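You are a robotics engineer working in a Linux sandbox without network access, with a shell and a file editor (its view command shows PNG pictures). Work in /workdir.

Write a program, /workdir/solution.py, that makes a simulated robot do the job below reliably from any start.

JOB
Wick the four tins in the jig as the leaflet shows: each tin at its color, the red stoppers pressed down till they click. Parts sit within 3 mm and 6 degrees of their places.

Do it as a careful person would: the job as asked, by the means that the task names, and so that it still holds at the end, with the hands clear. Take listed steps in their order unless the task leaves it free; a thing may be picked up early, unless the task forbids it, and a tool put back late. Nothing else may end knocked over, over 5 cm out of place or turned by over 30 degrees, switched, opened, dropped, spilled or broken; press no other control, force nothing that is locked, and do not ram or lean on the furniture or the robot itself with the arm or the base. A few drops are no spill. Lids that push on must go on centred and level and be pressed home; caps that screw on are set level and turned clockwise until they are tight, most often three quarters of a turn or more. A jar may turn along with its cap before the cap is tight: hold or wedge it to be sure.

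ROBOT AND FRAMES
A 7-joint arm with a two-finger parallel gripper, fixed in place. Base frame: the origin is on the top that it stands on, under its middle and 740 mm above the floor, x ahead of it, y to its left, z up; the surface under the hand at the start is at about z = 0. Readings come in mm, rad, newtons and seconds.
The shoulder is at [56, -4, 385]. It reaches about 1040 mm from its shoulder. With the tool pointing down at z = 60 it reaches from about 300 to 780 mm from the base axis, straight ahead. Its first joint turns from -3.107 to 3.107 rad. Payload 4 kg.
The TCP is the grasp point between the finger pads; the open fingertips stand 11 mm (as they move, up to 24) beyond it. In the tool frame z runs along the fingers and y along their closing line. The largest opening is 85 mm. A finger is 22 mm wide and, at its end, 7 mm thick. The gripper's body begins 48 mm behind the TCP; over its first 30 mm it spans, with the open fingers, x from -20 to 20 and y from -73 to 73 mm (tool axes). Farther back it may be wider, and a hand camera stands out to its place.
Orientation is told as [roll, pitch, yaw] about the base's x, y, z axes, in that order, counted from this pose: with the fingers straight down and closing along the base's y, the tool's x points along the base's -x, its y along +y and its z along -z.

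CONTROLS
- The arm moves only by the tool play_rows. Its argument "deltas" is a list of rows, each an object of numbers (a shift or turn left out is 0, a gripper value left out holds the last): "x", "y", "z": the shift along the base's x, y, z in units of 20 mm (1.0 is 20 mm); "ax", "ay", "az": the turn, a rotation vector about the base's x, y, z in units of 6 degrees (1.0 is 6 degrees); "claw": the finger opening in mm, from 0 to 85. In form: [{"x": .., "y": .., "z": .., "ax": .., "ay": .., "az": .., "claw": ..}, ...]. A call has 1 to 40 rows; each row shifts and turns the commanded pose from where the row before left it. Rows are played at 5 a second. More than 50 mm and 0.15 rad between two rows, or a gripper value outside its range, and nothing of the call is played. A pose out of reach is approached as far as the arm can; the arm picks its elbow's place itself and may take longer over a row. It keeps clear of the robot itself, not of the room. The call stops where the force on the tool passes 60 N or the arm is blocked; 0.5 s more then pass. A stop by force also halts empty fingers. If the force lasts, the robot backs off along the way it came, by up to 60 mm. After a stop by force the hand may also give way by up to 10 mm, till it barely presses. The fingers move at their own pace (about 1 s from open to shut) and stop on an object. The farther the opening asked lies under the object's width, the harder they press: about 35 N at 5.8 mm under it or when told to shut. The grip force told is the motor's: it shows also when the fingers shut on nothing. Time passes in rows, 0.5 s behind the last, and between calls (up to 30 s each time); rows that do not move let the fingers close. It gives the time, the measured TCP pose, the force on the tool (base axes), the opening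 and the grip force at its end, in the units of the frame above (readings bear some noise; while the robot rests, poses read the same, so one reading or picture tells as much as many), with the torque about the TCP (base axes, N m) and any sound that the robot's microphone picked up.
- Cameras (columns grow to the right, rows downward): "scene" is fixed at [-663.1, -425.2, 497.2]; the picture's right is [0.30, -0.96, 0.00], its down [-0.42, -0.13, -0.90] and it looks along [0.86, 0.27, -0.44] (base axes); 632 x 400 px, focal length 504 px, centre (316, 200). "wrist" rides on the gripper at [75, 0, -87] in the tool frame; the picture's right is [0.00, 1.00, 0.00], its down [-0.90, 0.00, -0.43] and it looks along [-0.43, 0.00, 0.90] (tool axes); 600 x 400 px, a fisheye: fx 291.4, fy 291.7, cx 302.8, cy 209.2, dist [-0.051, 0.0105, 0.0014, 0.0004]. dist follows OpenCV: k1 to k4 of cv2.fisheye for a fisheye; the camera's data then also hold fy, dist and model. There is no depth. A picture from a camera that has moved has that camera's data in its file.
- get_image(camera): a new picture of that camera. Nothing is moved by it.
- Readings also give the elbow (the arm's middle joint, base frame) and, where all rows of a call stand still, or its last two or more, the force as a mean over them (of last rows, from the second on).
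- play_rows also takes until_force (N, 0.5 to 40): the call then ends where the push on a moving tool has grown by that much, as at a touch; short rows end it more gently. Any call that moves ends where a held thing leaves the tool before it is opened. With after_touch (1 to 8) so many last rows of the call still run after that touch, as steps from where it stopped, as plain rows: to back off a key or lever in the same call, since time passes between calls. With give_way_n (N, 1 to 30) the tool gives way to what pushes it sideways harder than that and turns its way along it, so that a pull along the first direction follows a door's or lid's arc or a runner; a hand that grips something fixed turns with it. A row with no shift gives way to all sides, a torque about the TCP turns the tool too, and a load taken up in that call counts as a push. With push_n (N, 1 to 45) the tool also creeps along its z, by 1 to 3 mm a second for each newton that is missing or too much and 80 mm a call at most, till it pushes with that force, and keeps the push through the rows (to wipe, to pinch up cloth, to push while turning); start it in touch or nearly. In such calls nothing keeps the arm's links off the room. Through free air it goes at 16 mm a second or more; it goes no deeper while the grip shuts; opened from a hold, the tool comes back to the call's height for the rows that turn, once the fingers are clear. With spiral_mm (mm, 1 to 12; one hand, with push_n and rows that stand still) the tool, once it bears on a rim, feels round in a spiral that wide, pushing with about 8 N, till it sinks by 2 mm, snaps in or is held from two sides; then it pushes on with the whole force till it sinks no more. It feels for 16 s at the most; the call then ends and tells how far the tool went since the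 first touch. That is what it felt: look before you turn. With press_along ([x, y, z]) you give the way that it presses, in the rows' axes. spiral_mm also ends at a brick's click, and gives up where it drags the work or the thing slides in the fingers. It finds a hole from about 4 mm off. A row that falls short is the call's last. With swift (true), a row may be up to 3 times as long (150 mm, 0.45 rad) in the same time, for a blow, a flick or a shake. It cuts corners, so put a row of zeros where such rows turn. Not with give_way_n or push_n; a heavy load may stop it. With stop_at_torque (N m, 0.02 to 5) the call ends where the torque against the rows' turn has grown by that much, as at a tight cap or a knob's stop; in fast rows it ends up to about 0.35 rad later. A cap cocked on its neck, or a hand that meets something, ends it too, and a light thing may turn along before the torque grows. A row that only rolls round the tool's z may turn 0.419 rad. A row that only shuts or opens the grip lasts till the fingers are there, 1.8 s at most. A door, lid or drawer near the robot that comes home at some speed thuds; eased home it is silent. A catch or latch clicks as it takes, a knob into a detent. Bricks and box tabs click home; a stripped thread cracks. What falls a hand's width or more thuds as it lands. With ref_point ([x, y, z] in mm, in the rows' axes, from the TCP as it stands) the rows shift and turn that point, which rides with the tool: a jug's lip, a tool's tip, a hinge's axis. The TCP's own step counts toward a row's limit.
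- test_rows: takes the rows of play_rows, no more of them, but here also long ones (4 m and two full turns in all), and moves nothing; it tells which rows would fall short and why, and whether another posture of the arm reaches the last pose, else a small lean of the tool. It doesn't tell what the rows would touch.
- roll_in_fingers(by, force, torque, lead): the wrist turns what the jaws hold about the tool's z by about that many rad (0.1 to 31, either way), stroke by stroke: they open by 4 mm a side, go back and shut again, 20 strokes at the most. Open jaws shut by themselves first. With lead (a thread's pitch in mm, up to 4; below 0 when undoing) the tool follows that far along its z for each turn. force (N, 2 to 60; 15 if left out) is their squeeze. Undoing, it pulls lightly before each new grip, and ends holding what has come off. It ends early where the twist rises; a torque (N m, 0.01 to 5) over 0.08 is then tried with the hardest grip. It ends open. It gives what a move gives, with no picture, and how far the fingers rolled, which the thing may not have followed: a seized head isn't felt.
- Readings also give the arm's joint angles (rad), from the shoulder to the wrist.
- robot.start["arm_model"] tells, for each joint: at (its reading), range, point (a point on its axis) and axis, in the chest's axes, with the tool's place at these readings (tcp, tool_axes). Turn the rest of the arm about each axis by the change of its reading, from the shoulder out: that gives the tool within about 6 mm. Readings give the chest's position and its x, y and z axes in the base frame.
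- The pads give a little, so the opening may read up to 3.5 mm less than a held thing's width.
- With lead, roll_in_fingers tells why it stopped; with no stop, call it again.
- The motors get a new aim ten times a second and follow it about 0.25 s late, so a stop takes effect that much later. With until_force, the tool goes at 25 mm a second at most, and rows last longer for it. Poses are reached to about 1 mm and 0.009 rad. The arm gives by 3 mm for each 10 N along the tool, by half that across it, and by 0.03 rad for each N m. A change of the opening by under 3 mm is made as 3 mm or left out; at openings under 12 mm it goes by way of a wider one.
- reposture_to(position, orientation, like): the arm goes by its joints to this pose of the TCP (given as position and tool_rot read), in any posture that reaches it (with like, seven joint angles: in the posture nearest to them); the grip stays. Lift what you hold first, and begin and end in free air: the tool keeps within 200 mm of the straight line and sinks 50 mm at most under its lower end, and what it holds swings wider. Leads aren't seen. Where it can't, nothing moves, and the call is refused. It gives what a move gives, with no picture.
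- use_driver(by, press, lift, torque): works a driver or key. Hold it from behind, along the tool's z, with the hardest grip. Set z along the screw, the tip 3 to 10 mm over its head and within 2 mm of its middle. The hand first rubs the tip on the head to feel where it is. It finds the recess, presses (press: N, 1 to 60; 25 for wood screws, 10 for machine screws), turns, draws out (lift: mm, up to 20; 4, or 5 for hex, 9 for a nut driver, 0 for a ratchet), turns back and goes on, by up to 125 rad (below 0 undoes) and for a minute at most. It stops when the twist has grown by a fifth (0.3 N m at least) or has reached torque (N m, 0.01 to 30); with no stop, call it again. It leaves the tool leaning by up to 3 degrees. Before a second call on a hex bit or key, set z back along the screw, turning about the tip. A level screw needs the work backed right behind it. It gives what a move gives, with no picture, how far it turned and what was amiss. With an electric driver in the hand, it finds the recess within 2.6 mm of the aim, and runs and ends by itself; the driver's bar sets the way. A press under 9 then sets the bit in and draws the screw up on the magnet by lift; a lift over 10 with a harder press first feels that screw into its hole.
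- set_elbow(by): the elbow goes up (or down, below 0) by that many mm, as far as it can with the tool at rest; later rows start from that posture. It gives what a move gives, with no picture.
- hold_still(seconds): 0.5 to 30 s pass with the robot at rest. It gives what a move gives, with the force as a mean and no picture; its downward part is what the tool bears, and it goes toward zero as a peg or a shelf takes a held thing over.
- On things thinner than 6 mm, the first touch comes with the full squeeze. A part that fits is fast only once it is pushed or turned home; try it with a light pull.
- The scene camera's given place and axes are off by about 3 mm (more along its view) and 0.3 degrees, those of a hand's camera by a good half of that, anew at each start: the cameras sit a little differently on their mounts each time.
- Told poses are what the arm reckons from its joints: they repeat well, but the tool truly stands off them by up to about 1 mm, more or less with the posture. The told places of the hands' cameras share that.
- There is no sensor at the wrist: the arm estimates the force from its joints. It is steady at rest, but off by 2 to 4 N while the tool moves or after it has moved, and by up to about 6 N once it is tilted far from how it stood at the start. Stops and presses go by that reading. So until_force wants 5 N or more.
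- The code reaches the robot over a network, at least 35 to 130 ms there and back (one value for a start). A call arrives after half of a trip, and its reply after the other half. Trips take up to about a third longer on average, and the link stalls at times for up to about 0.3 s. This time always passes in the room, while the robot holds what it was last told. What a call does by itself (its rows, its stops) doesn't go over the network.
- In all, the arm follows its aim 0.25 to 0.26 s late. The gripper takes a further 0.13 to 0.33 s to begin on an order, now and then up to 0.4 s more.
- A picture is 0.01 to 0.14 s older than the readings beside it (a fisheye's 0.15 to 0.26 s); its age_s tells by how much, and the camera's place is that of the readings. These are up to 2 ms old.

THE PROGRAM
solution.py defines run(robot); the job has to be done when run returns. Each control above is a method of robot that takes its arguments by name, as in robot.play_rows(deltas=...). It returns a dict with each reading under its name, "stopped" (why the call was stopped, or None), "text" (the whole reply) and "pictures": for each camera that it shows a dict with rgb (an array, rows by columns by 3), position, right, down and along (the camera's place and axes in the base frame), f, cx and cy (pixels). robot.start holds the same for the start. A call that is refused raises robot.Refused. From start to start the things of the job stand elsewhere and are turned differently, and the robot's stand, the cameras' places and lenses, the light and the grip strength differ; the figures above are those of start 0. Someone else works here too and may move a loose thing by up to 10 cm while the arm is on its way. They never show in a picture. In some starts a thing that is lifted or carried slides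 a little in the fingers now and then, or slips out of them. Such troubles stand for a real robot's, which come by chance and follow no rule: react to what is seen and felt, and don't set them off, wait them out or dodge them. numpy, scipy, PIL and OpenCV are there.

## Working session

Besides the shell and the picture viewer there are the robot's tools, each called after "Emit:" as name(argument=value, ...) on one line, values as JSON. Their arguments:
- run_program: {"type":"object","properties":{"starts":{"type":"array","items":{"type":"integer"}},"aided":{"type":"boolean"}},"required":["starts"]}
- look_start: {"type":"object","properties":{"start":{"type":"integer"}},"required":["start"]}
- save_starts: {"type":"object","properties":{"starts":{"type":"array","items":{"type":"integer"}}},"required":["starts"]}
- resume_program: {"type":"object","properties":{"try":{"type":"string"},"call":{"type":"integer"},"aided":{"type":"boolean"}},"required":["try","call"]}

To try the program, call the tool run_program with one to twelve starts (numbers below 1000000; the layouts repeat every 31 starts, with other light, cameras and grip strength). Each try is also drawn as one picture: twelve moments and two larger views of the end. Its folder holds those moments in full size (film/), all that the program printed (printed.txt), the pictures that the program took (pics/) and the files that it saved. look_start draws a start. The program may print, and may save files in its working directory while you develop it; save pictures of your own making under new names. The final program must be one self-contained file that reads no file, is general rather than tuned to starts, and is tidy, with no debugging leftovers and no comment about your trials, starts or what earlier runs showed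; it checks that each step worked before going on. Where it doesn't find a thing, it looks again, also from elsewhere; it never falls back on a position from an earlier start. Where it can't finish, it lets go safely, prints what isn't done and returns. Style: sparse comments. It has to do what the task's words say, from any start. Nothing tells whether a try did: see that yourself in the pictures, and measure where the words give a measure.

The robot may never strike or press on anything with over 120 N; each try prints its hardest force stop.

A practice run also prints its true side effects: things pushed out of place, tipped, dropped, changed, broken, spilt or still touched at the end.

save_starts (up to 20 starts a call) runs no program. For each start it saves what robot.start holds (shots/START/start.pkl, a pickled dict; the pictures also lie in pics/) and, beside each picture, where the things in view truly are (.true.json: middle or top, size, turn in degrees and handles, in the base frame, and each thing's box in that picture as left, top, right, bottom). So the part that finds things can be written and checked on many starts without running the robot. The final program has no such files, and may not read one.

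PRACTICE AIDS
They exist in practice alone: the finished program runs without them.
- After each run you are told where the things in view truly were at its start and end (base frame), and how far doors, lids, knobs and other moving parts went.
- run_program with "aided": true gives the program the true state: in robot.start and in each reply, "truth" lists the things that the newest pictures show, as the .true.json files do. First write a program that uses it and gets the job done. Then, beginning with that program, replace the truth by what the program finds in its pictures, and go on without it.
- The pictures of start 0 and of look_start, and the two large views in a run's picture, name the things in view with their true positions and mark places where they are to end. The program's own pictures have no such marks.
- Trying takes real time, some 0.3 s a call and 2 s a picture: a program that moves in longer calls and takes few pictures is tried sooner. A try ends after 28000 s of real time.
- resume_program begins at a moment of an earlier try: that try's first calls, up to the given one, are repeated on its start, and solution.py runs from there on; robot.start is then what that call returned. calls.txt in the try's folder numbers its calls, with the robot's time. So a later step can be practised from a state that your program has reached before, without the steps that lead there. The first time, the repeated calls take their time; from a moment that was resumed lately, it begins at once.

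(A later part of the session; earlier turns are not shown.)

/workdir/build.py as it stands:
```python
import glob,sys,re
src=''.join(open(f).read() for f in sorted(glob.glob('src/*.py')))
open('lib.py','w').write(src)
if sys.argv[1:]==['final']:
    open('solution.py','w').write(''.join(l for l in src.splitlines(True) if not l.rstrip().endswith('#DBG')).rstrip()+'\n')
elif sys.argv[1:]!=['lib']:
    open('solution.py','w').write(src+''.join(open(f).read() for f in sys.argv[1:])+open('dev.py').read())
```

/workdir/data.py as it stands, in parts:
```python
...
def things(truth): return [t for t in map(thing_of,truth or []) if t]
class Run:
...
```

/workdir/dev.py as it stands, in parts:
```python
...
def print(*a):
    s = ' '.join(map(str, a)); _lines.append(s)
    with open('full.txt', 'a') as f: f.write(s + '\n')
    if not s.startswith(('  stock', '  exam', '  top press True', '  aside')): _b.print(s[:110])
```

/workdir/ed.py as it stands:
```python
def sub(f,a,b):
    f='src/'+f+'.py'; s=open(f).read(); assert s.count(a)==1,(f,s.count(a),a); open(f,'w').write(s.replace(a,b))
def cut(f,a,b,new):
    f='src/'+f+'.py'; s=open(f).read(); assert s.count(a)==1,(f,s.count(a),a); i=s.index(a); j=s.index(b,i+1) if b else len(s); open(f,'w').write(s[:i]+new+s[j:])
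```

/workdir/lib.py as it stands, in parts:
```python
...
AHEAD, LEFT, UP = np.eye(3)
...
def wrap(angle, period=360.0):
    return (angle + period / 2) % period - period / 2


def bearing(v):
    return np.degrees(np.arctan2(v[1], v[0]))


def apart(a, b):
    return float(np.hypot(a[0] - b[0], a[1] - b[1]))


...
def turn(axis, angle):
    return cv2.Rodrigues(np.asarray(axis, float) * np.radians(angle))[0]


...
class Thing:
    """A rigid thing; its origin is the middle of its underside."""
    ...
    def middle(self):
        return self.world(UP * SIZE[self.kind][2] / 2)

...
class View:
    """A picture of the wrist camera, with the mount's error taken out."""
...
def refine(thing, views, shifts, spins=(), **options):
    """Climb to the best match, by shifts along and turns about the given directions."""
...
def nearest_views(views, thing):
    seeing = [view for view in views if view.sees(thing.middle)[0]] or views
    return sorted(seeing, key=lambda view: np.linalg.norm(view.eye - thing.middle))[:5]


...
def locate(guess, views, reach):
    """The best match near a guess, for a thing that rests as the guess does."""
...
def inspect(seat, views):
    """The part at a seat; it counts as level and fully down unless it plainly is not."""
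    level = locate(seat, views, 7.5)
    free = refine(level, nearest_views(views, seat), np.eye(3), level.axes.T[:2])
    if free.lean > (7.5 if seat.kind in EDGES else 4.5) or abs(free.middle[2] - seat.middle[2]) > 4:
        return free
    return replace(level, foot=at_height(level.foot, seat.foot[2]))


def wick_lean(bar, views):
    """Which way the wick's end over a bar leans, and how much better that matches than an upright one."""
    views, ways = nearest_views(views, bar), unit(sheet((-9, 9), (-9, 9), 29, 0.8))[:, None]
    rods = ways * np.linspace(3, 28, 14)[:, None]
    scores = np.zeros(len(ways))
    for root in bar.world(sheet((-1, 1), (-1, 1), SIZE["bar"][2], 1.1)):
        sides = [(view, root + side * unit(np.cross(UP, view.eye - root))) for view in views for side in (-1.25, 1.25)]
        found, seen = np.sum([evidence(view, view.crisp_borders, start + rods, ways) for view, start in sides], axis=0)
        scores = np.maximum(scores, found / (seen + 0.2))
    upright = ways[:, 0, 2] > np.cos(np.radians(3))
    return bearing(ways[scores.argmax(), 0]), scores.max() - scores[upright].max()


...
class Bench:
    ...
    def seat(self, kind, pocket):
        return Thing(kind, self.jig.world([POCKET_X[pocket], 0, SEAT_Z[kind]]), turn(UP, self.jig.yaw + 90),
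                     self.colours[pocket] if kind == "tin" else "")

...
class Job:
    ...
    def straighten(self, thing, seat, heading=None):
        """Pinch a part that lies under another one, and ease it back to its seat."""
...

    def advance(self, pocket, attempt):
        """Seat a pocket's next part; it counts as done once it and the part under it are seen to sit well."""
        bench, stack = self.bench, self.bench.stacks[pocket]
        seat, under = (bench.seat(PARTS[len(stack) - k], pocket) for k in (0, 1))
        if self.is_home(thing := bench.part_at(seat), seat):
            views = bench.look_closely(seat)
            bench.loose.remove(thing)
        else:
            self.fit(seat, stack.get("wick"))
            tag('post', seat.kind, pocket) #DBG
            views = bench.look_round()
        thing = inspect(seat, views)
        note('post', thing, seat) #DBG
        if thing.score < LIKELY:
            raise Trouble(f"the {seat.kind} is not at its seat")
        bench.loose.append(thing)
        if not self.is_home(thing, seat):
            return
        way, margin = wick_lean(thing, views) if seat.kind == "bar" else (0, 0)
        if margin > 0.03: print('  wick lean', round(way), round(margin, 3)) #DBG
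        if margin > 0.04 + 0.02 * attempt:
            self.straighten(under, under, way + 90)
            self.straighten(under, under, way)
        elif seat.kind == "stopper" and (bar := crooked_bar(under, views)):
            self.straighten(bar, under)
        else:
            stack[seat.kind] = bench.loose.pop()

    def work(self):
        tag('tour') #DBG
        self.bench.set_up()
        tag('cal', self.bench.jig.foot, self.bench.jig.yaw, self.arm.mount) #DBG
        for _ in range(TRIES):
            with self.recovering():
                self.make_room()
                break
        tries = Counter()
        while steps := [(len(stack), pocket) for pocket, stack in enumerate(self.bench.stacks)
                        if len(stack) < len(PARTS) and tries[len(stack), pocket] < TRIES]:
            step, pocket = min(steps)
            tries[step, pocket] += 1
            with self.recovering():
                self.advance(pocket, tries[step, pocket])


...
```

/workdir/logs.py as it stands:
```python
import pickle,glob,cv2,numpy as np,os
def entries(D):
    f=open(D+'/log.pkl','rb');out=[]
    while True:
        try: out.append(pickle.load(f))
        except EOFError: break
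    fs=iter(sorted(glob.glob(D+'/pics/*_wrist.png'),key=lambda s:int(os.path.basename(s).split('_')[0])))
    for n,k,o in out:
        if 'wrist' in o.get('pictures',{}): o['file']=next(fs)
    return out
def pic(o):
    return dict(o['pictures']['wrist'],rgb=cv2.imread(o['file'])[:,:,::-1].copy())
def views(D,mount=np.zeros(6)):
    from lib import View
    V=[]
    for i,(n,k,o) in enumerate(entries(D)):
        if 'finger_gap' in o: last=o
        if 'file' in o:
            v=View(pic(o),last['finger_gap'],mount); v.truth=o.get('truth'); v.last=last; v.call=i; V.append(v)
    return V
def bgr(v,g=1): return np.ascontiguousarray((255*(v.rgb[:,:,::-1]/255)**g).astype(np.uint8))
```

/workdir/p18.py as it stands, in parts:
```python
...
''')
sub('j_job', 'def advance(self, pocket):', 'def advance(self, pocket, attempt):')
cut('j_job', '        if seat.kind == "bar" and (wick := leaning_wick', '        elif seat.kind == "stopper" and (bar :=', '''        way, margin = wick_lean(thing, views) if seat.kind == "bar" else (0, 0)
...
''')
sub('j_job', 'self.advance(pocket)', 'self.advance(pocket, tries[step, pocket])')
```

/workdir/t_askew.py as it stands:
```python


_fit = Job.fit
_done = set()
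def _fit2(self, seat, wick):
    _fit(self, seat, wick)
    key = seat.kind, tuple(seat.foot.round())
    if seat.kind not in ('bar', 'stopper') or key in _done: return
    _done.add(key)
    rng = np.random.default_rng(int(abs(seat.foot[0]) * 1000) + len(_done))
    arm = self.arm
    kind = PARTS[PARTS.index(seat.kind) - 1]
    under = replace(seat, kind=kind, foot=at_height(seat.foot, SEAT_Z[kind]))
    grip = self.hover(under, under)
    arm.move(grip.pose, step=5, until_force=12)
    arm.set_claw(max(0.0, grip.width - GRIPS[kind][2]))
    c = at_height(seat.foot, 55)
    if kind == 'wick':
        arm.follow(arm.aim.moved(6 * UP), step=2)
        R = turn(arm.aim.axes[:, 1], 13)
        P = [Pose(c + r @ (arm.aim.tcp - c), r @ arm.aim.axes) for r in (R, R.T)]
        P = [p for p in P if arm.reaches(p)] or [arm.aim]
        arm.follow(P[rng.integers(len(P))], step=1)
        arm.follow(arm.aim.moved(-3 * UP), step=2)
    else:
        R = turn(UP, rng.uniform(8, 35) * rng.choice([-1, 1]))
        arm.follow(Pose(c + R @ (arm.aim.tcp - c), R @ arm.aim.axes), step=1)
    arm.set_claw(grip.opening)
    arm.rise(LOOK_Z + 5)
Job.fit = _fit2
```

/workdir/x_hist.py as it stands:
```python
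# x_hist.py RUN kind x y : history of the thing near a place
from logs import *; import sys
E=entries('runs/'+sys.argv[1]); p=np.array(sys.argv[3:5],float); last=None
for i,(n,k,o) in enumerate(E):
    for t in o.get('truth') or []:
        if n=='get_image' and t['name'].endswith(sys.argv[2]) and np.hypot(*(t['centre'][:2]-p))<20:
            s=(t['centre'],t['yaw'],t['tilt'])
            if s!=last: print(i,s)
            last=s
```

Emit:
run_program(starts=[149,151,0,135], aided=true)

```text
start 149: the program ran to its end; ended at 1373 s after 1036 calls; force stops 0; side effects: none; picture: runs/027_start149/film.png
truly, at the start (base frame, mm): teal tin middle [359.0, 445.0, 21.0], turned -69.0 degrees; waxed wick middle [286.0, 328.0, 37.0], turned 97.0 degrees; wick bar middle [299.0, 97.0, 6.0], turned -92.0 degrees; pink tin middle [108.0, 583.0, 21.0], turned 143.0 degrees; waxed wick middle [356.0, 142.0, 37.0], turned 48.0 degrees; wick bar middle [330.0, -9.0, 6.0], turned 1.0 degrees; yellow tin middle [325.0, 551.0, 21.0], turned -20.0 degrees; waxed wick middle [313.0, 259.0, 37.0], turned 70.0 degrees; wick bar middle [352.0, -98.0, 6.0], turned 19.0 degrees; blue tin middle [223.0, 537.0, 21.0], turned 179.0 degrees; waxed wick middle [410.0, 290.0, 37.0], turned 163.0 degrees; wick bar middle [247.0, -30.0, 6.0], turned 90.0 degrees; red wick stopper middle [411.0, 157.0, 7.0], turned -100.0 degrees; red wick stopper middle [294.0, 162.0, 7.0], turned -108.0 degrees; red wick stopper middle [385.0, 62.0, 7.0], turned -114.0 degrees; red wick stopper middle [420.0, 12.0, 7.0], turned 139.0 degrees
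truly, at the end (base frame, mm): teal tin middle [234.0, 395.0, 29.0], turned -64.0 degrees; wick bar middle [234.0, 396.0, 51.0], turned 0.0 degrees; pink tin middle [233.0, 305.0, 29.0], turned 120.0 degrees; waxed wick middle [235.0, 396.0, 49.0], turned 76.0 degrees; wick bar middle [234.0, 126.0, 51.0], turned 0.0 degrees; yellow tin middle [233.0, 216.0, 29.0], turned -27.0 degrees; waxed wick middle [235.0, 126.0, 49.0], turned 58.0 degrees; wick bar middle [234.0, 216.0, 51.0], turned 0.0 degrees; blue tin middle [233.0, 125.0, 29.0], turned 134.0 degrees; waxed wick middle [234.0, 216.0, 49.0], turned 173.0 degrees; wick bar middle [233.0, 305.0, 51.0], turned 180.0 degrees; red wick stopper middle [234.0, 305.0, 64.0], turned -79.0 degrees; red wick stopper middle [235.0, 396.0, 64.0], turned -70.0 degrees; red wick stopper middle [235.0, 126.0, 64.0], turned 160.0 degrees; red wick stopper middle [234.0, 216.0, 64.0], turned -175.0 degrees; wick rest middle [348.0, 275.0, 4.0], turned -90.0 degrees
  wick dz -4.1 [0. 0.] tilt 0
  wick lean 31 0.19
  straighten wick [0. 0. 0.] 0 0 0.0
  straighten wick [0. 0. 0.] 0 0 0.0
  wick lean 23 0.222
  straighten wick [0. 0. 0.] 0 0 0.0
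  straighten wick [0. 0. 0.] 0 0 0.0
  wick lean 62 0.265
  straighten wick [0. 0. 0.] 0 0 0.0
  straighten wick [0. 0. 0.] 0 0 0.0
  righting bar [0.9 0.9 0. ] 0 4
  righting bar [ 0.9 -0.7 -0.2] 6 0
  wick lean -119 0.19
  straighten wick [0. 0. 0.] 0 0 0.0
  straighten wick [0. 0. 0.] 0 0 0.0
  straighten bar [-0.5  0.4  0. ] 0 -18 0.44
  straighten bar [-0.1  0.   0. ] 0 21 0.34
  straighten bar [0.4 1.4 0. ] 0 -33 0.35
  straighten bar [1.3 0.1 0. ] 0 -32 0.42
All four tins are wicked.

start 151: the program ran to its end; ended at 1675 s after 1220 calls; force stops 0; side effects: none; picture: runs/027_start151/film.png
truly, at the start (base frame, mm): teal tin middle [422.0, 509.0, 21.0], turned 83.0 degrees; waxed wick middle [358.0, 493.0, 37.0], turned 154.0 degrees; wick bar middle [317.0, 61.0, 6.0], turned -162.0 degrees; pink tin middle [188.0, 587.0, 21.0], turned 64.0 degrees; waxed wick middle [449.0, 415.0, 37.0], turned -42.0 degrees; wick bar middle [227.0, -50.0, 6.0], turned -151.0 degrees; yellow tin middle [406.0, 701.0, 21.0], turned 167.0 degrees; waxed wick middle [352.0, 305.0, 37.0], turned 85.0 degrees; wick bar middle [188.0, 32.0, 6.0], turned -65.0 degrees; blue tin middle [276.0, 581.0, 21.0], turned 92.0 degrees; waxed wick middle [463.0, 280.0, 37.0], turned 95.0 degrees; wick bar middle [373.0, -46.0, 6.0], turned -143.0 degrees; red wick stopper middle [343.0, 259.0, 7.0], turned 159.0 degrees; red wick stopper middle [411.0, 119.0, 7.0], turned -17.0 degrees; red wick stopper middle [456.0, 236.0, 7.0], turned -2.0 degrees; red wick stopper middle [340.0, 125.0, 7.0], turned -148.0 degrees
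truly, at the end (base frame, mm): teal tin middle [283.0, 444.0, 29.0], turned 89.0 degrees; waxed wick middle [282.0, 264.0, 49.0], turned 141.0 degrees; wick bar middle [284.0, 174.0, 51.0], turned -180.0 degrees; pink tin middle [283.0, 356.0, 29.0], turned 50.0 degrees; waxed wick middle [282.0, 355.0, 49.0], turned -37.0 degrees; wick bar middle [283.0, 354.0, 51.0], turned 0.0 degrees; yellow tin middle [283.0, 265.0, 29.0], turned -111.0 degrees; waxed wick middle [284.0, 175.0, 49.0], turned 63.0 degrees; wick bar middle [282.0, 444.0, 51.0], turned 21.0 degrees; blue tin middle [283.0, 175.0, 29.0], turned 63.0 degrees; waxed wick middle [282.0, 444.0, 50.0], turned 135.0 degrees; wick bar middle [282.0, 265.0, 51.0], turned 0.0 degrees; red wick stopper middle [284.0, 175.0, 64.0], turned 1.0 degrees; red wick stopper middle [282.0, 264.0, 64.0], turned 11.0 degrees; red wick stopper middle [282.0, 355.0, 64.0], turned -123.0 degrees; wick rest middle [398.0, 325.0, 4.0], turned -90.0 degrees
truly, parts that move: light switch rocker turns from -7 (shut) to 7 (open) degrees: 7 at the start, 7 to 7 on the way, 7 at the end
  wick lean 33 0.322
  straighten wick [0. 0. 0.] 0 0 0.0
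  straighten wick [0. 0. 0.] 0 0 0.0
  wick lean 152 0.295
  straighten wick [0. 0. 0.] 0 0 0.0
  straighten wick [0. 0. 0.] 0 0 0.0
  wick lean 86 0.251
  straighten wick [0. 0. 0.] 0 0 0.0
  straighten wick [0. 0. 0.] 0 0 0.0
  way [5, 5, 6, 6]
  post bar d2.3 s0.58
  righting bar [ 1.3 -2.   0.6] 5 0
  righting bar [ 0.9 -0.7 -0.1] 7 0
  at bar d0.2 s0.39
  righting bar [1.6 0.  0.2] 5 0
  righting bar [1.  0.2 0.6] 5 0
  righting bar [ 1.7 -0.5  0. ] 5 0
  righting bar [ 0.9 -0.2  0.7] 5 0
  bar dz 2.4 [0. 0.] tilt -5
  righting bar [1.1 0.  0.7] 5 0
  wick lean -128 0.131
  straighten bar [-0.8 -0.8  0. ] 0 -15 0.42
  straighten bar [1.5 0.3 0. ] 0 14 0.43
  straighten bar [-0.4 -0.6  0. ] 0 -13 0.34
  stopper dz 29.2 [0. 0.] tilt 7
  stopper dz 29.1 [0. 0.] tilt 7
  stopper dz 29.0 [1.2 0. ] tilt 7
  stopper dz 28.7 [0.  1.2] tilt 7
  top press False tilt 7
  post stopper d3.5 s0.21
Looking again: the stopper is not at its seat.
  stands? bar 0.22 [-0.6 -1.   0. ] 0
  stands? bar 0.17 [ 0.  -1.3  0. ] 0
Not done: bar at pocket 4, stopper at pocket 4

start 0: the program ran to its end; ended at 1407 s after 996 calls; force stops 0; side effects: none; picture: runs/027_start0/film.png
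truly, at the start (base frame, mm): teal tin middle [419.0, -53.0, 21.0], turned -142.0 degrees; waxed wick middle [380.0, -102.0, 37.0], turned 75.0 degrees; wick bar middle [-59.0, -200.0, 6.0], turned 167.0 degrees; pink tin middle [462.0, 97.0, 21.0], turned -9.0 degrees; waxed wick middle [310.0, -168.0, 37.0], turned 101.0 degrees; wick bar middle [-107.0, -284.0, 6.0], turned -136.0 degrees; yellow tin middle [503.0, -138.0, 21.0], turned 34.0 degrees; waxed wick middle [273.0, -360.0, 37.0], turned 164.0 degrees; wick bar middle [56.0, -527.0, 6.0], turned 159.0 degrees; blue tin middle [331.0, 122.0, 21.0], turned -77.0 degrees; waxed wick middle [187.0, -335.0, 37.0], turned 69.0 degrees; wick bar middle [-109.0, -412.0, 6.0], turned 122.0 degrees; red wick stopper middle [204.0, -292.0, 7.0], turned -26.0 degrees; red wick stopper middle [54.0, -372.0, 7.0], turned -135.0 degrees; red wick stopper middle [52.0, -419.0, 7.0], turned 122.0 degrees; red wick stopper middle [16.0, -404.0, 7.0], turned 10.0 degrees
truly, at the end (base frame, mm): teal tin middle [303.0, -98.0, 29.0], turned -163.0 degrees; waxed wick middle [176.0, -226.0, 49.0], turned 34.0 degrees; wick bar middle [303.0, -99.0, 51.0], turned -45.0 degrees; pink tin middle [240.0, -161.0, 29.0], turned -65.0 degrees; waxed wick middle [238.0, -162.0, 49.0], turned 78.0 degrees; wick bar middle [112.0, -290.0, 51.0], turned -45.0 degrees; yellow tin middle [175.0, -225.0, 29.0], turned -11.0 degrees; waxed wick middle [304.0, -99.0, 49.0], turned -155.0 degrees; wick bar middle [239.0, -162.0, 51.0], turned 135.0 degrees; blue tin middle [112.0, -289.0, 29.0], turned -178.0 degrees; wick bar middle [175.0, -226.0, 51.0], turned 135.0 degrees; red wick stopper middle [176.0, -226.0, 64.0], turned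 -8.0 degrees; red wick stopper middle [112.0, -290.0, 64.0], turned -102.0 degrees; red wick stopper middle [238.0, -162.0, 64.0], turned 122.0 degrees; red wick stopper middle [304.0, -99.0, 64.0], turned 82.0 degrees; wick rest middle [299.0, -264.0, 4.0], turned -135.0 degrees
  wick lean -60 0.255
  straighten wick [0. 0. 0.] 0 0 0.0
  straighten wick [0. 0. 0.] 0 0 0.0
  wick lean -56 0.182
  straighten wick [0. 0. 0.] 0 0 0.0
  straighten wick [0. 0. 0.] 0 0 0.0
  wick lean -15 0.218
  straighten wick [0. 0. 0.] 0 0 0.0
  straighten wick [0. 0. 0.] 0 0 0.0
  wick lean -15 0.206
  straighten wick [0. 0. 0.] 0 0 0.0
  straighten wick [0. 0. 0.] 0 0 0.0
  straighten bar [ 0.2 -1.2  0. ] 0 34 0.4
  straighten bar [-0.3 -1.2  0. ] 0 9 0.33
  straighten bar [-0.3  0.3  0. ] 0 -10 0.38
  straighten bar [-2.4 -0.6  0. ] 0 30 0.43
All four tins are wicked.

start 135: the program ran to its end; ended at 1378 s after 977 calls; force stops 0; side effects: none; picture: runs/027_start135/film.png
truly, at the start (base frame, mm): teal tin middle [330.0, 424.0, 21.0], turned -86.0 degrees; waxed wick middle [409.0, 466.0, 37.0], turned -78.0 degrees; wick bar middle [471.0, -70.0, 6.0], turned 137.0 degrees; pink tin middle [171.0, 637.0, 21.0], turned 159.0 degrees; waxed wick middle [407.0, 267.0, 37.0], turned 111.0 degrees; wick bar middle [306.0, 18.0, 6.0], turned -146.0 degrees; yellow tin middle [370.0, 533.0, 21.0], turned -161.0 degrees; waxed wick middle [286.0, 260.0, 37.0], turned 41.0 degrees; wick bar middle [278.0, -127.0, 6.0], turned -157.0 degrees; blue tin middle [79.0, 494.0, 21.0], turned -128.0 degrees; waxed wick middle [316.0, 208.0, 37.0], turned -80.0 degrees; wick bar middle [150.0, -15.0, 6.0], turned 106.0 degrees; red wick stopper middle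 [341.0, 91.0, 7.0], turned -59.0 degrees; red wick stopper middle [215.0, 15.0, 7.0], turned -164.0 degrees; red wick stopper middle [401.0, 112.0, 7.0], turned -90.0 degrees; red wick stopper middle [393.0, 48.0, 7.0], turned 174.0 degrees
truly, at the end (base frame, mm): teal tin middle [234.0, 395.0, 29.0], turned -71.0 degrees; waxed wick middle [234.0, 125.0, 49.0], turned -124.0 degrees; wick bar middle [234.0, 214.0, 51.0], turned 180.0 degrees; pink tin middle [233.0, 305.0, 29.0], turned 147.0 degrees; waxed wick middle [234.0, 214.0, 49.0], turned 108.0 degrees; wick bar middle [234.0, 125.0, 51.0], turned -180.0 degrees; yellow tin middle [233.0, 215.0, 29.0], turned -176.0 degrees; waxed wick middle [235.0, 395.0, 49.0], turned 61.0 degrees; wick bar middle [233.0, 305.0, 51.0], turned 0.0 degrees; blue tin middle [233.0, 125.0, 29.0], turned 173.0 degrees; wick bar middle [234.0, 395.0, 51.0], turned -180.0 degrees; red wick stopper middle [234.0, 125.0, 64.0], turned 23.0 degrees; red wick stopper middle [235.0, 395.0, 64.0], turned -98.0 degrees; red wick stopper middle [234.0, 305.0, 64.0], turned -67.0 degrees; red wick stopper middle [234.0, 214.0, 64.0], turned -126.0 degrees; wick rest middle [348.0, 275.0, 4.0], turned -90.0 degrees
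  wick lean 41 0.189
  straighten wick [0. 0. 0.] 0 0 0.0
  straighten wick [0. 0. 0.] 0 0 0.0
  wick lean 35 0.255
  straighten wick [0. 0. 0.] 0 0 0.0
  straighten wick [0. 0. 0.] 0 0 0.0
  wick lean -24 0.285
  straighten wick [0. 0. 0.] 0 0 0.0
  straighten wick [0. 0. 0.] 0 0 0.0
  wick lean 72 0.312
  straighten wick [0. 0. 0.] 0 0 0.0
  straighten wick [0. 0. 0.] 0 0 0.0
  straighten bar [-1.  -0.5  0. ] 0 -10 0.4
  straighten bar [-0.4  0.5  0. ] 0 -34 0.37
  straighten bar [1.  0.4 0. ] 0 25 0.4
  straighten bar [ 1.  -0.3  0. ] 0 -22 0.42
All four tins are wicked.
```

```bash
cd /workdir && cat x_low2.py && python3 x_low2.py 027_start151 | tail -40; python3 x_hist.py 027_start151 bar 282 444 | tail -30
```

```text
from data import *; import sys
for D in sorted(glob.glob('runs/%s*'%sys.argv[1])):
    R=Run(D.split('/')[1]); print(D)
    S=lambda k:Thing('bar',R.jig.world([POCKET_X[k],0,45]),turn(UP,R.jig.yaw+90))
    T={};line=[]
    for i,(n,k,o) in enumerate(R.E):
        if n=='get_image':
            for t in things(o['truth']):
                for p in range(4):
                    if t.kind=='wick' and apart(t.foot,S(p).foot)<20: T[p]=t.t['tilt']
        if n=='note' and k['what']=='post' and k['kind'] in('bar','stopper'):
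            p=abs(R.jig.local(k['ref'])[0]-POCKET_X).argmin(); line.append('%d:%s%d=%s'%(i,k['kind'][0],p,T.get(p)))
        if n=='play_rows' and k.get('until_force')==8:
            p=abs(R.jig.local(o['position'])[0]-POCKET_X).argmin()
            if o['position'][2]<82: print('  pinch',i,p,S(p).local(o['position']).round(1),np.degrees(o['tool_rot'][1]).round(),o['finger_gap'],o['contact_force'],bool(o['stopped']))
    print(' '.join(line))
runs/027_start151
  pinch 1018 0 [ 0.9  1.3 26.7] 0.0 29.6 [-1.9, -1.0, -1.1] False
  pinch 1111 1 [-1.7 -0.5 27.1] -0.0 29.6 [1.1, -1.7, 2.0] False
  pinch 1198 2 [ 0.7  0.8 26.1] -0.0 29.6 [-1.0, 1.6, 1.7] False
411:b0=12 461:b0=0 512:b1=13 562:b1=0 613:b2=12 663:b2=0 717:b3=11 755:b3=10 789:b3=10 824:b3=9 859:b3=10 894:b3=10 929:b3=10 964:b3=11 1016:s0=0 1054:s0=0 1109:s1=0 1147:s1=0 1196:s2=0 1234:s2=0 1318:s3=7
692 ([284.0, 444.0, 102.0], 0.0, 0)
712 ([284.0, 444.0, 51.0], 0.0, 0)
741 ([285.0, 444.0, 53.0], 0.0, 1)
750 ([283.0, 446.0, 51.0], 0.0, 0)
775 ([284.0, 446.0, 53.0], 0.0, 0)
784 ([284.0, 446.0, 51.0], 0.0, 0)
810 ([285.0, 447.0, 54.0], 0.0, 1)
819 ([283.0, 446.0, 51.0], 0.0, 0)
845 ([284.0, 446.0, 53.0], 0.0, 0)
854 ([284.0, 446.0, 51.0], 0.0, 0)
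880 ([285.0, 446.0, 53.0], 0.0, 0)
889 ([283.0, 446.0, 51.0], 0.0, 0)
915 ([284.0, 445.0, 52.0], 0.0, 0)
924 ([284.0, 446.0, 51.0], 0.0, 0)
950 ([284.0, 446.0, 53.0], 0.0, 0)
959 ([284.0, 446.0, 51.0], 0.0, 0)
1313 ([282.0, 444.0, 51.0], 21.0, 0)
```

```bash
cd /workdir && cat x_low3.py | head -40; sed -n 1,80p data.py
```

```text
from data import *; import sys
rows=[]
for D in sorted(sum((glob.glob('runs/%s*'%p) for p in sys.argv[1:]),[])):
    R=Run(D.split('/')[1]); G=[]
    for i,(n,k,o) in enumerate(R.E):
        if 'finger_gap' in o: last=o
        if n=='tag': G=[]
        if 'file' in o: G.append((o,last))
        if n=='note':
            if k['what']=='post' and k['kind']=='bar' and k['score']>.32:
                V=[View(pic(o),l['finger_gap'],R.mount) for o,l in G[-6:]]; bar=Thing('bar',k['foot'],k['axes'])
                T=[t for o,l in G[-6:] for t in things(o['truth']) if t.kind=='wick' and apart(t.foot,bar.foot)<20]
                if T: rows.append((T[0].t['tilt'],len(V),round(float(wick_lean(bar,V)[1]),2)))
            G=[]
print(sorted(Counter((r[1],r[2]) for r in rows if r[0]<3).items())); print(*sorted(r for r in rows if r[0]>=3))
from logs import *; from lib import *
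RUNS=['009_start1','009_start5']+['011_start%d'%s for s in (0,2,3,4,7,8,10,12,17,22)]
def thing_of(t):
    k=t['name'].split()[-1]
    if k not in SIZE or k=='leaflet': return None
    th=Thing(k,np.array([*t['centre'][:2],t['centre'][2]-np.ceil(SIZE[k][2]/2)]),turn(UP,t['yaw']),t['name'].split()[0] if k=='tin' else ''); th.t=t; return th
def things(truth): return [t for t in map(thing_of,truth or []) if t]
class Run:
    def __init__(s,D):
        s.D=D; s.E=E=entries('runs/'+D); s.start=E[0][2]; s.groups=[]; s.Refused=KeyError
        for n,k,o in E:
            if 'finger_gap' in o: last=o
            if n=='tag':
                if k['tag'][0]=='cal': s.jig=jig_at(*k['tag'][1][:2],k['tag'][2]); s.mount=k['tag'][3]
                s.groups.append((k['tag'],[]))
            elif 'file' in o and s.groups: s.groups[-1][1].append((o,last))
    def get(s,name,kind=None):
        for tag,G in s.groups:
            if tag[0]==name and (kind is None or tag[1]==kind) and G:
                V=[]
                for o,last in G:
                    v=View(pic(o),last['finger_gap'],s.mount); v.truth=things(o.get('truth')); v.gap=last['finger_gap']
                    v.pose=Pose(np.array(last['position']),Rotation.from_euler('xyz',last['tool_rot']).as_matrix()*[-1,1,-1]); V.append(v)
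                yield tag,V
    def tour(s):
        V=next(s.get('tour'))[1]
        return V,list({tuple(t.foot):t for v in V for t in v.truth}.values())
```

```bash
cd /workdir && python3 build.py lib && cat > x_roll.py <<'EOF'
from data import *; import sys
rows=[]
for D in sorted(sum((glob.glob('runs/%s*'%p) for p in sys.argv[1:]),[])):
    R=Run(D.split('/')[1]); G=[]
    for i,(n,k,o) in enumerate(R.E):
        if 'finger_gap' in o: last=o
        if n=='tag': G=[]
        if 'file' in o: G.append((o,last))
        if n=='note':
            if k['what']=='post' and k['kind']=='bar' and k['score']>.32:
                V=[View(pic(o),l['finger_gap'],R.mount) for o,l in G[-6:]]; seat=Thing('bar',k['ref'],turn(UP,R.jig.yaw+90))
                T=[t for o,l in G[-6:] for t in things(o['truth']) if t.kind=='bar' and apart(t.foot,seat.foot)<20]
                level=locate(seat,V,7.5); free=refine(level,nearest_views(V,seat),np.eye(3),level.axes.T[:2])
                pitch,roll=np.degrees(np.arcsin(abs(free.axes[2,:2])))
                if T: rows.append((T[0].t['tilt'],pitch,roll,free.score-level.score,free.middle[2]-51,wrap(level.yaw-T[0].yaw,180),apart(level.foot,T[0].foot),apart(level.foot,seat.foot)))
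            G=[]
rows=np.array(rows); np.set_printoptions(suppress=True,precision=2,linewidth=150)
print(len(rows)); print(np.percentile(abs(rows),[50,90,99,100],axis=0)); print(rows[(np.hypot(rows[:,1],rows[:,2])>3.5)|(rows[:,0]>1)])
EOF
OMP_NUM_THREADS=1 python3 x_roll.py 027 026 > /tmp/a.txt & OMP_NUM_THREADS=1 python3 x_roll.py 024 025 > /tmp/b.txt; wait; cat /tmp/a.txt /tmp/b.txt
```

```text
91
[[0.   0.24 1.   0.01 0.63 0.22 0.84 0.99]
 [0.   0.9  4.87 0.02 1.   0.47 1.7  1.63]
 [0.   2.58 7.14 0.03 1.46 0.58 2.06 1.99]
 [0.   3.22 7.71 0.03 3.45 0.62 2.14 2.04]]
[[ 0.    0.41  5.58  0.02  0.04 -0.08  0.49  0.56]
 [ 0.    0.9   7.71  0.03  0.44 -0.31  0.6   1.17]
 [ 0.    0.31  5.1   0.02  0.02 -0.47  0.25  0.69]
 [ 0.    0.02  3.97  0.01 -0.14  0.15  0.69  0.67]
 [ 0.    0.01  6.24  0.02 -0.69  0.03  2.14  1.4 ]
 [ 0.    1.3   5.61  0.02 -0.19 -0.22  0.23  0.81]
 [ 0.    0.78  4.46  0.02  0.57 -0.07  1.3   1.97]
 [ 0.    0.22  7.08  0.02 -0.16  0.21  1.75  1.17]
 [ 0.    0.43  4.87  0.01  0.13  0.06  1.23  1.64]
 [ 0.    0.13  5.29  0.02  0.53 -0.08  1.46  1.13]
 [ 0.    0.38  4.65  0.01  0.02 -0.04  1.7   1.76]
 [ 0.    0.17  5.49  0.01  0.67  0.18  1.71  1.05]
 [ 0.    0.42  5.03  0.01  0.71  0.34  1.24  1.3 ]
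 [ 0.    1.    3.62  0.01 -0.36  0.04  2.05  1.36]]
82
[[0.   0.61 0.58 0.01 0.52 0.22 0.83 1.  ]
 [0.   2.   1.6  0.02 1.16 0.48 1.54 1.54]
 [0.   3.62 2.72 0.05 1.8  0.72 1.77 2.03]
 [0.   4.84 3.46 0.05 2.53 0.72 1.85 2.44]]
[[ 0.    0.52  3.46  0.01  0.52 -0.46  1.28  0.79]
 [ 0.    3.33  2.23  0.05  1.24 -0.09  0.31  0.96]
 [ 0.    4.84  0.49  0.02  2.53 -0.12  0.34  1.1 ]]
```

```bash
cd /workdir && (OMP_NUM_THREADS=1 python3 x_low3.py 027 026 > /tmp/a.txt & OMP_NUM_THREADS=1 python3 x_low3.py 024 025 018 > /tmp/b.txt; wait; cat /tmp/a.txt /tmp/b.txt)
```

```text
[((2, 0.0), 2), ((6, 0.0), 29)]
(5, 6, 0.03) (7, 2, 0.0) (7, 6, 0.24) (9, 2, 0.12) (9, 2, 0.17) (9, 2, 0.17) (10, 2, 0.14) (10, 2, 0.14) (10, 2, 0.15) (10, 2, 0.16) (10, 2, 0.19) (10, 2, 0.2) (11, 2, 0.13) (11, 2, 0.16) (11, 2, 0.16) (11, 2, 0.18) (11, 2, 0.19) (11, 2, 0.21) (11, 2, 0.28) (12, 2, 0.15) (12, 2, 0.18) (12, 2, 0.19) (12, 2, 0.21) (12, 2, 0.21) (12, 2, 0.21) (12, 2, 0.22) (12, 2, 0.22) (12, 2, 0.22) (12, 2, 0.22) (12, 2, 0.25) (12, 2, 0.25) (12, 2, 0.25) (12, 2, 0.25) (12, 2, 0.25) (12, 2, 0.26) (12, 2, 0.27) (12, 2, 0.31) (12, 2, 0.31) (12, 2, 0.32) (12, 2, 0.32) (12, 2, 0.32) (12, 6, 0.22) (12, 6, 0.23) (12, 6, 0.23) (12, 6, 0.26) (12, 6, 0.29) (12, 6, 0.32) (12, 6, 0.33) (13, 2, 0.19) (13, 2, 0.19) (13, 2, 0.19) (13, 2, 0.27) (13, 2, 0.28) (13, 2, 0.28) (13, 2, 0.3) (13, 2, 0.32) (13, 6, 0.21) (13, 6, 0.22) (13, 6, 0.28) (13, 6, 0.29)
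[((2, 0.0), 89), ((2, 0.01), 21), ((2, 0.02), 8), ((2, 0.03), 2), ((2, 0.04), 1)]
(12, 2, 0.27)
```

```bash
cd /workdir && cat > p19.py <<'EOF'
from ed import *
sub('e_scan', '''    free = refine(level, nearest_views(views, seat), np.eye(3), level.axes.T[:2])
''', '''    spins = [level.axes[:, 1]] if seat.kind == "bar" else level.axes.T[:2]
    free = refine(level, nearest_views(views, seat), np.eye(3), spins)
''')
sub('e_scan', '''leans, and how much better that matches than an upright one."""''', '''leans, if it plainly does."""''')
sub('e_scan', '''    return bearing(ways[scores.argmax(), 0]), scores.max() - scores[upright].max()
''', '''    return bearing(ways[scores.argmax(), 0]) if scores.max() > scores[upright].max() + 0.07 else None
''')
sub('j_job', 'def advance(self, pocket, attempt):', 'def advance(self, pocket):')
sub('j_job', 'self.advance(pocket, tries[step, pocket])', 'self.advance(pocket)')
cut('j_job', '        way, margin = wick_lean', '            self.straighten(under, under, way + 90)', '''        if seat.kind == "bar" and (way := wick_lean(thing, views)) is not None:
''')
EOF
python3 p19.py && python3 build.py final && python3 x_lint.py && python3 build.py t_askew.py && rm -rf src_027 && cp -r src src_027
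```

```text
unused ['run'] ['run', '__call__']
undefined set()
long [] lines 1720 comments 13 docstrings 53
```

Emit:
run_program(starts=[151,150,17,22], aided=true)

```text
start 151: the program ran to its end; ended at 1440 s after 1003 calls; force stops 0; side effects: none; picture: runs/028_start151/film.png
truly, at the start (base frame, mm): teal tin middle [422.0, 509.0, 21.0], turned 83.0 degrees; waxed wick middle [358.0, 493.0, 37.0], turned 154.0 degrees; wick bar middle [317.0, 61.0, 6.0], turned -162.0 degrees; pink tin middle [188.0, 587.0, 21.0], turned 64.0 degrees; waxed wick middle [449.0, 415.0, 37.0], turned -42.0 degrees; wick bar middle [227.0, -50.0, 6.0], turned -151.0 degrees; yellow tin middle [406.0, 701.0, 21.0], turned 167.0 degrees; waxed wick middle [352.0, 305.0, 37.0], turned 85.0 degrees; wick bar middle [188.0, 32.0, 6.0], turned -65.0 degrees; blue tin middle [276.0, 581.0, 21.0], turned 92.0 degrees; waxed wick middle [463.0, 280.0, 37.0], turned 95.0 degrees; wick bar middle [373.0, -46.0, 6.0], turned -143.0 degrees; red wick stopper middle [343.0, 259.0, 7.0], turned 159.0 degrees; red wick stopper middle [411.0, 119.0, 7.0], turned -17.0 degrees; red wick stopper middle [456.0, 236.0, 7.0], turned -2.0 degrees; red wick stopper middle [340.0, 125.0, 7.0], turned -148.0 degrees
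truly, at the end (base frame, mm): teal tin middle [283.0, 445.0, 29.0], turned 91.0 degrees; waxed wick middle [282.0, 264.0, 49.0], turned 140.0 degrees; wick bar middle [283.0, 174.0, 51.0], turned -180.0 degrees; pink tin middle [283.0, 355.0, 29.0], turned 49.0 degrees; wick bar middle [283.0, 354.0, 51.0], turned 0.0 degrees; yellow tin middle [283.0, 265.0, 29.0], turned -110.0 degrees; waxed wick middle [282.0, 175.0, 49.0], turned 71.0 degrees; wick bar middle [283.0, 444.0, 51.0], turned 0.0 degrees; blue tin middle [283.0, 175.0, 29.0], turned 55.0 degrees; waxed wick middle [283.0, 445.0, 49.0], turned 137.0 degrees; wick bar middle [282.0, 265.0, 51.0], turned 0.0 degrees; red wick stopper middle [283.0, 445.0, 64.0], turned -169.0 degrees; red wick stopper middle [282.0, 175.0, 64.0], turned 2.0 degrees; red wick stopper middle [282.0, 264.0, 64.0], turned 13.0 degrees; red wick stopper middle [283.0, 355.0, 64.0], turned -123.0 degrees; wick rest middle [398.0, 325.0, 4.0], turned -90.0 degrees
truly, parts that move: light switch rocker turns from -7 (shut) to 7 (open) degrees: 7 at the start, 7 to 7 on the way, 7 at the end
  straighten wick [0. 0. 0.] 0 0 0.0
  straighten wick [0. 0. 0.] 0 0 0.0
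  straighten wick [0. 0. 0.] 0 0 0.0
  straighten wick [0. 0. 0.] 0 0 0.0
  straighten wick [0. 0. 0.] 0 0 0.0
  straighten wick [0. 0. 0.] 0 0 0.0
  way [5, 5, 5, 6]
  straighten wick [0. 0. 0.] 0 0 0.0
  straighten wick [0. 0. 0.] 0 0 0.0
  straighten bar [ 0.2 -0.9  0. ] 0 -29 0.41
  straighten bar [ 1.1 -0.7  0. ] 0 -21 0.39
  straighten bar [-1.4  0.4  0. ] 0 -33 0.36
  straighten bar [ 0.4 -0.4  0. ] 0 -22 0.4
All four tins are wicked.

start 150: the program ran to its end; ended at 1699 s after 1205 calls; force stops 0; side effects: none; picture: runs/028_start150/film.png
truly, at the start (base frame, mm): teal tin middle [403.0, 460.0, 21.0], turned -90.0 degrees; waxed wick middle [404.0, 383.0, 37.0], turned -28.0 degrees; wick bar middle [402.0, -187.0, 6.0], turned -170.0 degrees; pink tin middle [308.0, 629.0, 21.0], turned 7.0 degrees; waxed wick middle [446.0, 359.0, 37.0], turned 52.0 degrees; wick bar middle [453.0, -103.0, 6.0], turned -177.0 degrees; yellow tin middle [455.0, 552.0, 21.0], turned -26.0 degrees; waxed wick middle [348.0, 154.0, 37.0], turned 98.0 degrees; wick bar middle [254.0, -38.0, 6.0], turned 99.0 degrees; blue tin middle [156.0, 419.0, 21.0], turned 123.0 degrees; waxed wick middle [437.0, 248.0, 37.0], turned 108.0 degrees; wick bar middle [338.0, 7.0, 6.0], turned -115.0 degrees; red wick stopper middle [339.0, 104.0, 7.0], turned -11.0 degrees; red wick stopper middle [423.0, 66.0, 7.0], turned -169.0 degrees; red wick stopper middle [439.0, 111.0, 7.0], turned -139.0 degrees; red wick stopper middle [405.0, -57.0, 7.0], turned 94.0 degrees
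truly, at the end (base frame, mm): teal tin middle [283.0, 395.0, 29.0], turned -83.0 degrees; wick bar middle [283.0, 215.0, 51.0], turned 180.0 degrees; pink tin middle [284.0, 305.0, 29.0], turned 2.0 degrees; waxed wick middle [282.0, 216.0, 49.0], turned 39.0 degrees; wick bar middle [284.0, 396.0, 51.0], turned 0.0 degrees; yellow tin middle [283.0, 216.0, 29.0], turned -34.0 degrees; waxed wick middle [284.0, 125.0, 49.0], turned 106.0 degrees; wick bar middle [283.0, 305.0, 51.0], turned 180.0 degrees; blue tin middle [283.0, 125.0, 29.0], turned 78.0 degrees; waxed wick middle [284.0, 396.0, 49.0], turned 132.0 degrees; wick bar middle [284.0, 125.0, 51.0], turned 180.0 degrees; red wick stopper middle [284.0, 396.0, 64.0], turned 35.0 degrees; red wick stopper middle [282.0, 216.0, 64.0], turned -137.0 degrees; red wick stopper middle [282.0, 305.0, 64.0], turned -124.0 degrees; red wick stopper middle [284.0, 125.0, 64.0], turned 150.0 degrees; wick rest middle [374.0, 292.0, 4.0], turned -86.0 degrees
  SWING STOP the held thing left the tool; the commanded pose is now the measured one [407.1  20.6 163. ]
Looking again: the arm stopped (the held thing left the tool; the commanded pose is now the measured one).
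  straighten wick [0. 0. 0.] 0 0 0.0
  straighten wick [0. 0. 0.] 0 0 0.0
  straighten wick [0. 0. 0.] 0 0 0.0
  straighten wick [0. 0. 0.] 0 0 0.0
  straighten wick [0. 0. 0.] 0 0 0.0
  straighten wick [0. 0. 0.] 0 0 0.0
  righting bar [-0.   0.9  0. ] 0 6
  at bar d2.5 s0.52
  at bar d3.4 s0.51
  refused 2 [75. 60.  0. 58. 36. 76. 61.] [ 43.  43.   0. 108.  83. -31. -44.] [378. 529. 195.] [380. 518. 195
  refused 1 [57. 51.  0. 67. -4. 60. 65.] [ 43.  43.   0. 108.  83. -31. -44.] [379. 523. 195.] [380. 518. 195
  refused 0 [ 49.  45.   0.  87. -32.  40.  80.] [ 43.  43.   0. 108.  83. -31. -44.] [380. 520. 195.] [380. 5
  bar dz -2.5 [0. 0.] tilt 0
  straighten wick [0. 0. 0.] 0 0 0.0
  straighten wick [0. 0. 0.] 0 0 0.0
  straighten bar [-0.4  0.2  0. ] 0 -29 0.36
  straighten bar [ 0.3 -0.3  0. ] 0 -15 0.33
  straighten bar [0.5 1.2 0. ] 0 33 0.35
  straighten bar [0.4 0.8 0. ] 0 16 0.36
All four tins are wicked.

start 17: the program ran to its end; ended at 1576 s after 1106 calls; force stops 0; side effects: none; picture: runs/028_start17/film.png
truly, at the start (base frame, mm): teal tin middle [398.0, 552.0, 21.0], turned -146.0 degrees; waxed wick middle [359.0, 424.0, 37.0], turned -61.0 degrees; wick bar middle [425.0, 196.0, 6.0], turned -11.0 degrees; pink tin middle [287.0, 701.0, 21.0], turned -89.0 degrees; waxed wick middle [398.0, 400.0, 41.0], turned -90.0 degrees; wick bar middle [163.0, -9.0, 6.0], turned 51.0 degrees; yellow tin middle [415.0, 698.0, 21.0], turned 16.0 degrees; waxed wick middle [461.0, 302.0, 37.0], turned 41.0 degrees; wick bar middle [409.0, 80.0, 6.0], turned 107.0 degrees; blue tin middle [196.0, 556.0, 21.0], turned -20.0 degrees; waxed wick middle [340.0, 269.0, 37.0], turned 64.0 degrees; wick bar middle [341.0, -9.0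, 6.0], turned -6.0 degrees; red wick stopper middle [384.0, 238.0, 7.0], turned 137.0 degrees; red wick stopper middle [260.0, 88.0, 7.0], turned 99.0 degrees; red wick stopper middle [341.0, 204.0, 7.0], turned 116.0 degrees; red wick stopper middle [533.0, 111.0, 7.0], turned -79.0 degrees
truly, at the end (base frame, mm): teal tin middle [283.0, 495.0, 29.0], turned -143.0 degrees; wick bar middle [283.0, 405.0, 51.0], turned 0.0 degrees; pink tin middle [283.0, 405.0, 29.0], turned -104.0 degrees; waxed wick middle [283.0, 495.0, 49.0], turned -66.0 degrees; wick bar middle [283.0, 496.0, 51.0], turned 0.0 degrees; yellow tin middle [283.0, 316.0, 29.0], turned 136.0 degrees; waxed wick middle [282.0, 225.0, 49.0], turned 51.0 degrees; wick bar middle [283.0, 315.0, 51.0], turned -180.0 degrees; blue tin middle [283.0, 226.0, 29.0], turned -57.0 degrees; waxed wick middle [284.0, 315.0, 49.0], turned 72.0 degrees; wick bar middle [283.0, 224.0, 51.0], turned 0.0 degrees; red wick stopper middle [283.0, 495.0, 64.0], turned -128.0 degrees; red wick stopper middle [282.0, 225.0, 64.0], turned 126.0 degrees; red wick stopper middle [284.0, 315.0, 64.0], turned 137.0 degrees; red wick stopper middle [283.0, 405.0, 64.0], turned -17.0 degrees; wick rest middle [398.0, 375.0, 4.0], turned -90.0 degrees
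  at wick d0.3 s0.39
  straighten wick [0. 0. 0.] 0 0 0.0
  straighten wick [0. 0. 0.] 0 0 0.0
  straighten wick [0. 0. 0.] 0 0 0.0
  straighten wick [0. 0. 0.] 0 0 0.0
  straighten wick [0. 0. 0.] 0 0 0.0
  straighten wick [0. 0. 0.] 0 0 0.0
  straighten wick [0. 0. 0.] 0 0 0.0
  straighten wick [0. 0. 0.] 0 0 0.0
  at stopper d7.4 s0.10
Looking again: the stopper is no longer where it was.
  straighten bar [ 0.3 -0.1  0. ] 0 -10 0.34
  straighten bar [-0.2 -0.8  0. ] 0 11 0.36
  straighten bar [ 0.5 -1.2  0. ] 0 -13 0.34
  straighten bar [ 1.  -1.8  0. ] 0 20 0.33
All four tins are wicked.

start 22: the program ran to its end; ended at 1593 s after 1136 calls; force stops 0; side effects: none; picture: runs/028_start22/film.png
truly, at the start (base frame, mm): teal tin middle [365.0, 407.0, 21.0], turned 162.0 degrees; waxed wick middle [398.0, 300.0, 41.0], turned -90.0 degrees; wick bar middle [336.0, 226.0, 6.0], turned 91.0 degrees; pink tin middle [261.0, 566.0, 21.0], turned -73.0 degrees; waxed wick middle [398.0, 250.0, 41.0], turned -90.0 degrees; wick bar middle [503.0, -82.0, 6.0], turned -62.0 degrees; yellow tin middle [450.0, 538.0, 21.0], turned -63.0 degrees; waxed wick middle [454.0, 215.0, 37.0], turned 127.0 degrees; wick bar middle [137.0, -155.0, 6.0], turned -129.0 degrees; blue tin middle [236.0, 463.0, 21.0], turned -87.0 degrees; waxed wick middle [446.0, 147.0, 37.0], turned 61.0 degrees; wick bar middle [366.0, -182.0, 6.0], turned 172.0 degrees; red wick stopper middle [375.0, 76.0, 7.0], turned 118.0 degrees; red wick stopper middle [390.0, 8.0, 7.0], turned -156.0 degrees; red wick stopper middle [438.0, 63.0, 7.0], turned -67.0 degrees; red wick stopper middle [379.0, -34.0, 7.0], turned -146.0 degrees
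truly, at the end (base frame, mm): teal tin middle [283.0, 346.0, 29.0], turned 169.0 degrees; waxed wick middle [282.0, 346.0, 49.0], turned -87.0 degrees; wick bar middle [283.0, 255.0, 51.0], turned -180.0 degrees; pink tin middle [283.0, 255.0, 29.0], turned -101.0 degrees; waxed wick middle [284.0, 75.0, 49.0], turned -113.0 degrees; wick bar middle [283.0, 165.0, 51.0], turned 0.0 degrees; yellow tin middle [283.0, 164.0, 29.0], turned -89.0 degrees; waxed wick middle [284.0, 165.0, 49.0], turned 125.0 degrees; wick bar middle [283.0, 345.0, 51.0], turned 0.0 degrees; blue tin middle [284.0, 75.0, 29.0], turned -137.0 degrees; waxed wick middle [284.0, 256.0, 49.0], turned 78.0 degrees; wick bar middle [283.0, 75.0, 51.0], turned -180.0 degrees; red wick stopper middle [284.0, 75.0, 64.0], turned 119.0 degrees; red wick stopper middle [284.0, 165.0, 64.0], turned -120.0 degrees; red wick stopper middle [282.0, 346.0, 64.0], turned -25.0 degrees; red wick stopper middle [284.0, 256.0, 64.0], turned -95.0 degrees
Looking again: the arm stopped (stopped in row 17: the force on the tool changed by as much as was asked; the 
  straighten wick [0. 0. 0.] 0 0 0.0
  straighten wick [0. 0. 0.] 0 0 0.0
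  straighten wick [0. 0. 0.] 0 0 0.0
  straighten wick [0. 0. 0.] 0 0 0.0
  straighten wick [0. 0. 0.] 0 0 0.0
  straighten wick [0. 0. 0.] 0 0 0.0
  straighten wick [0. 0. 0.] 0 0 0.0
  straighten wick [0. 0. 0.] 0 0 0.0
  straighten bar [1.8 0.9 0. ] 0 17 0.42
  straighten bar [ 1.  -0.8  0. ] 0 -12 0.36
  straighten bar [0.2 0.3 0. ] 0 -33 0.36
  straighten bar [0.6 0.1 0. ] 0 15 0.45
All four tins are wicked.
```

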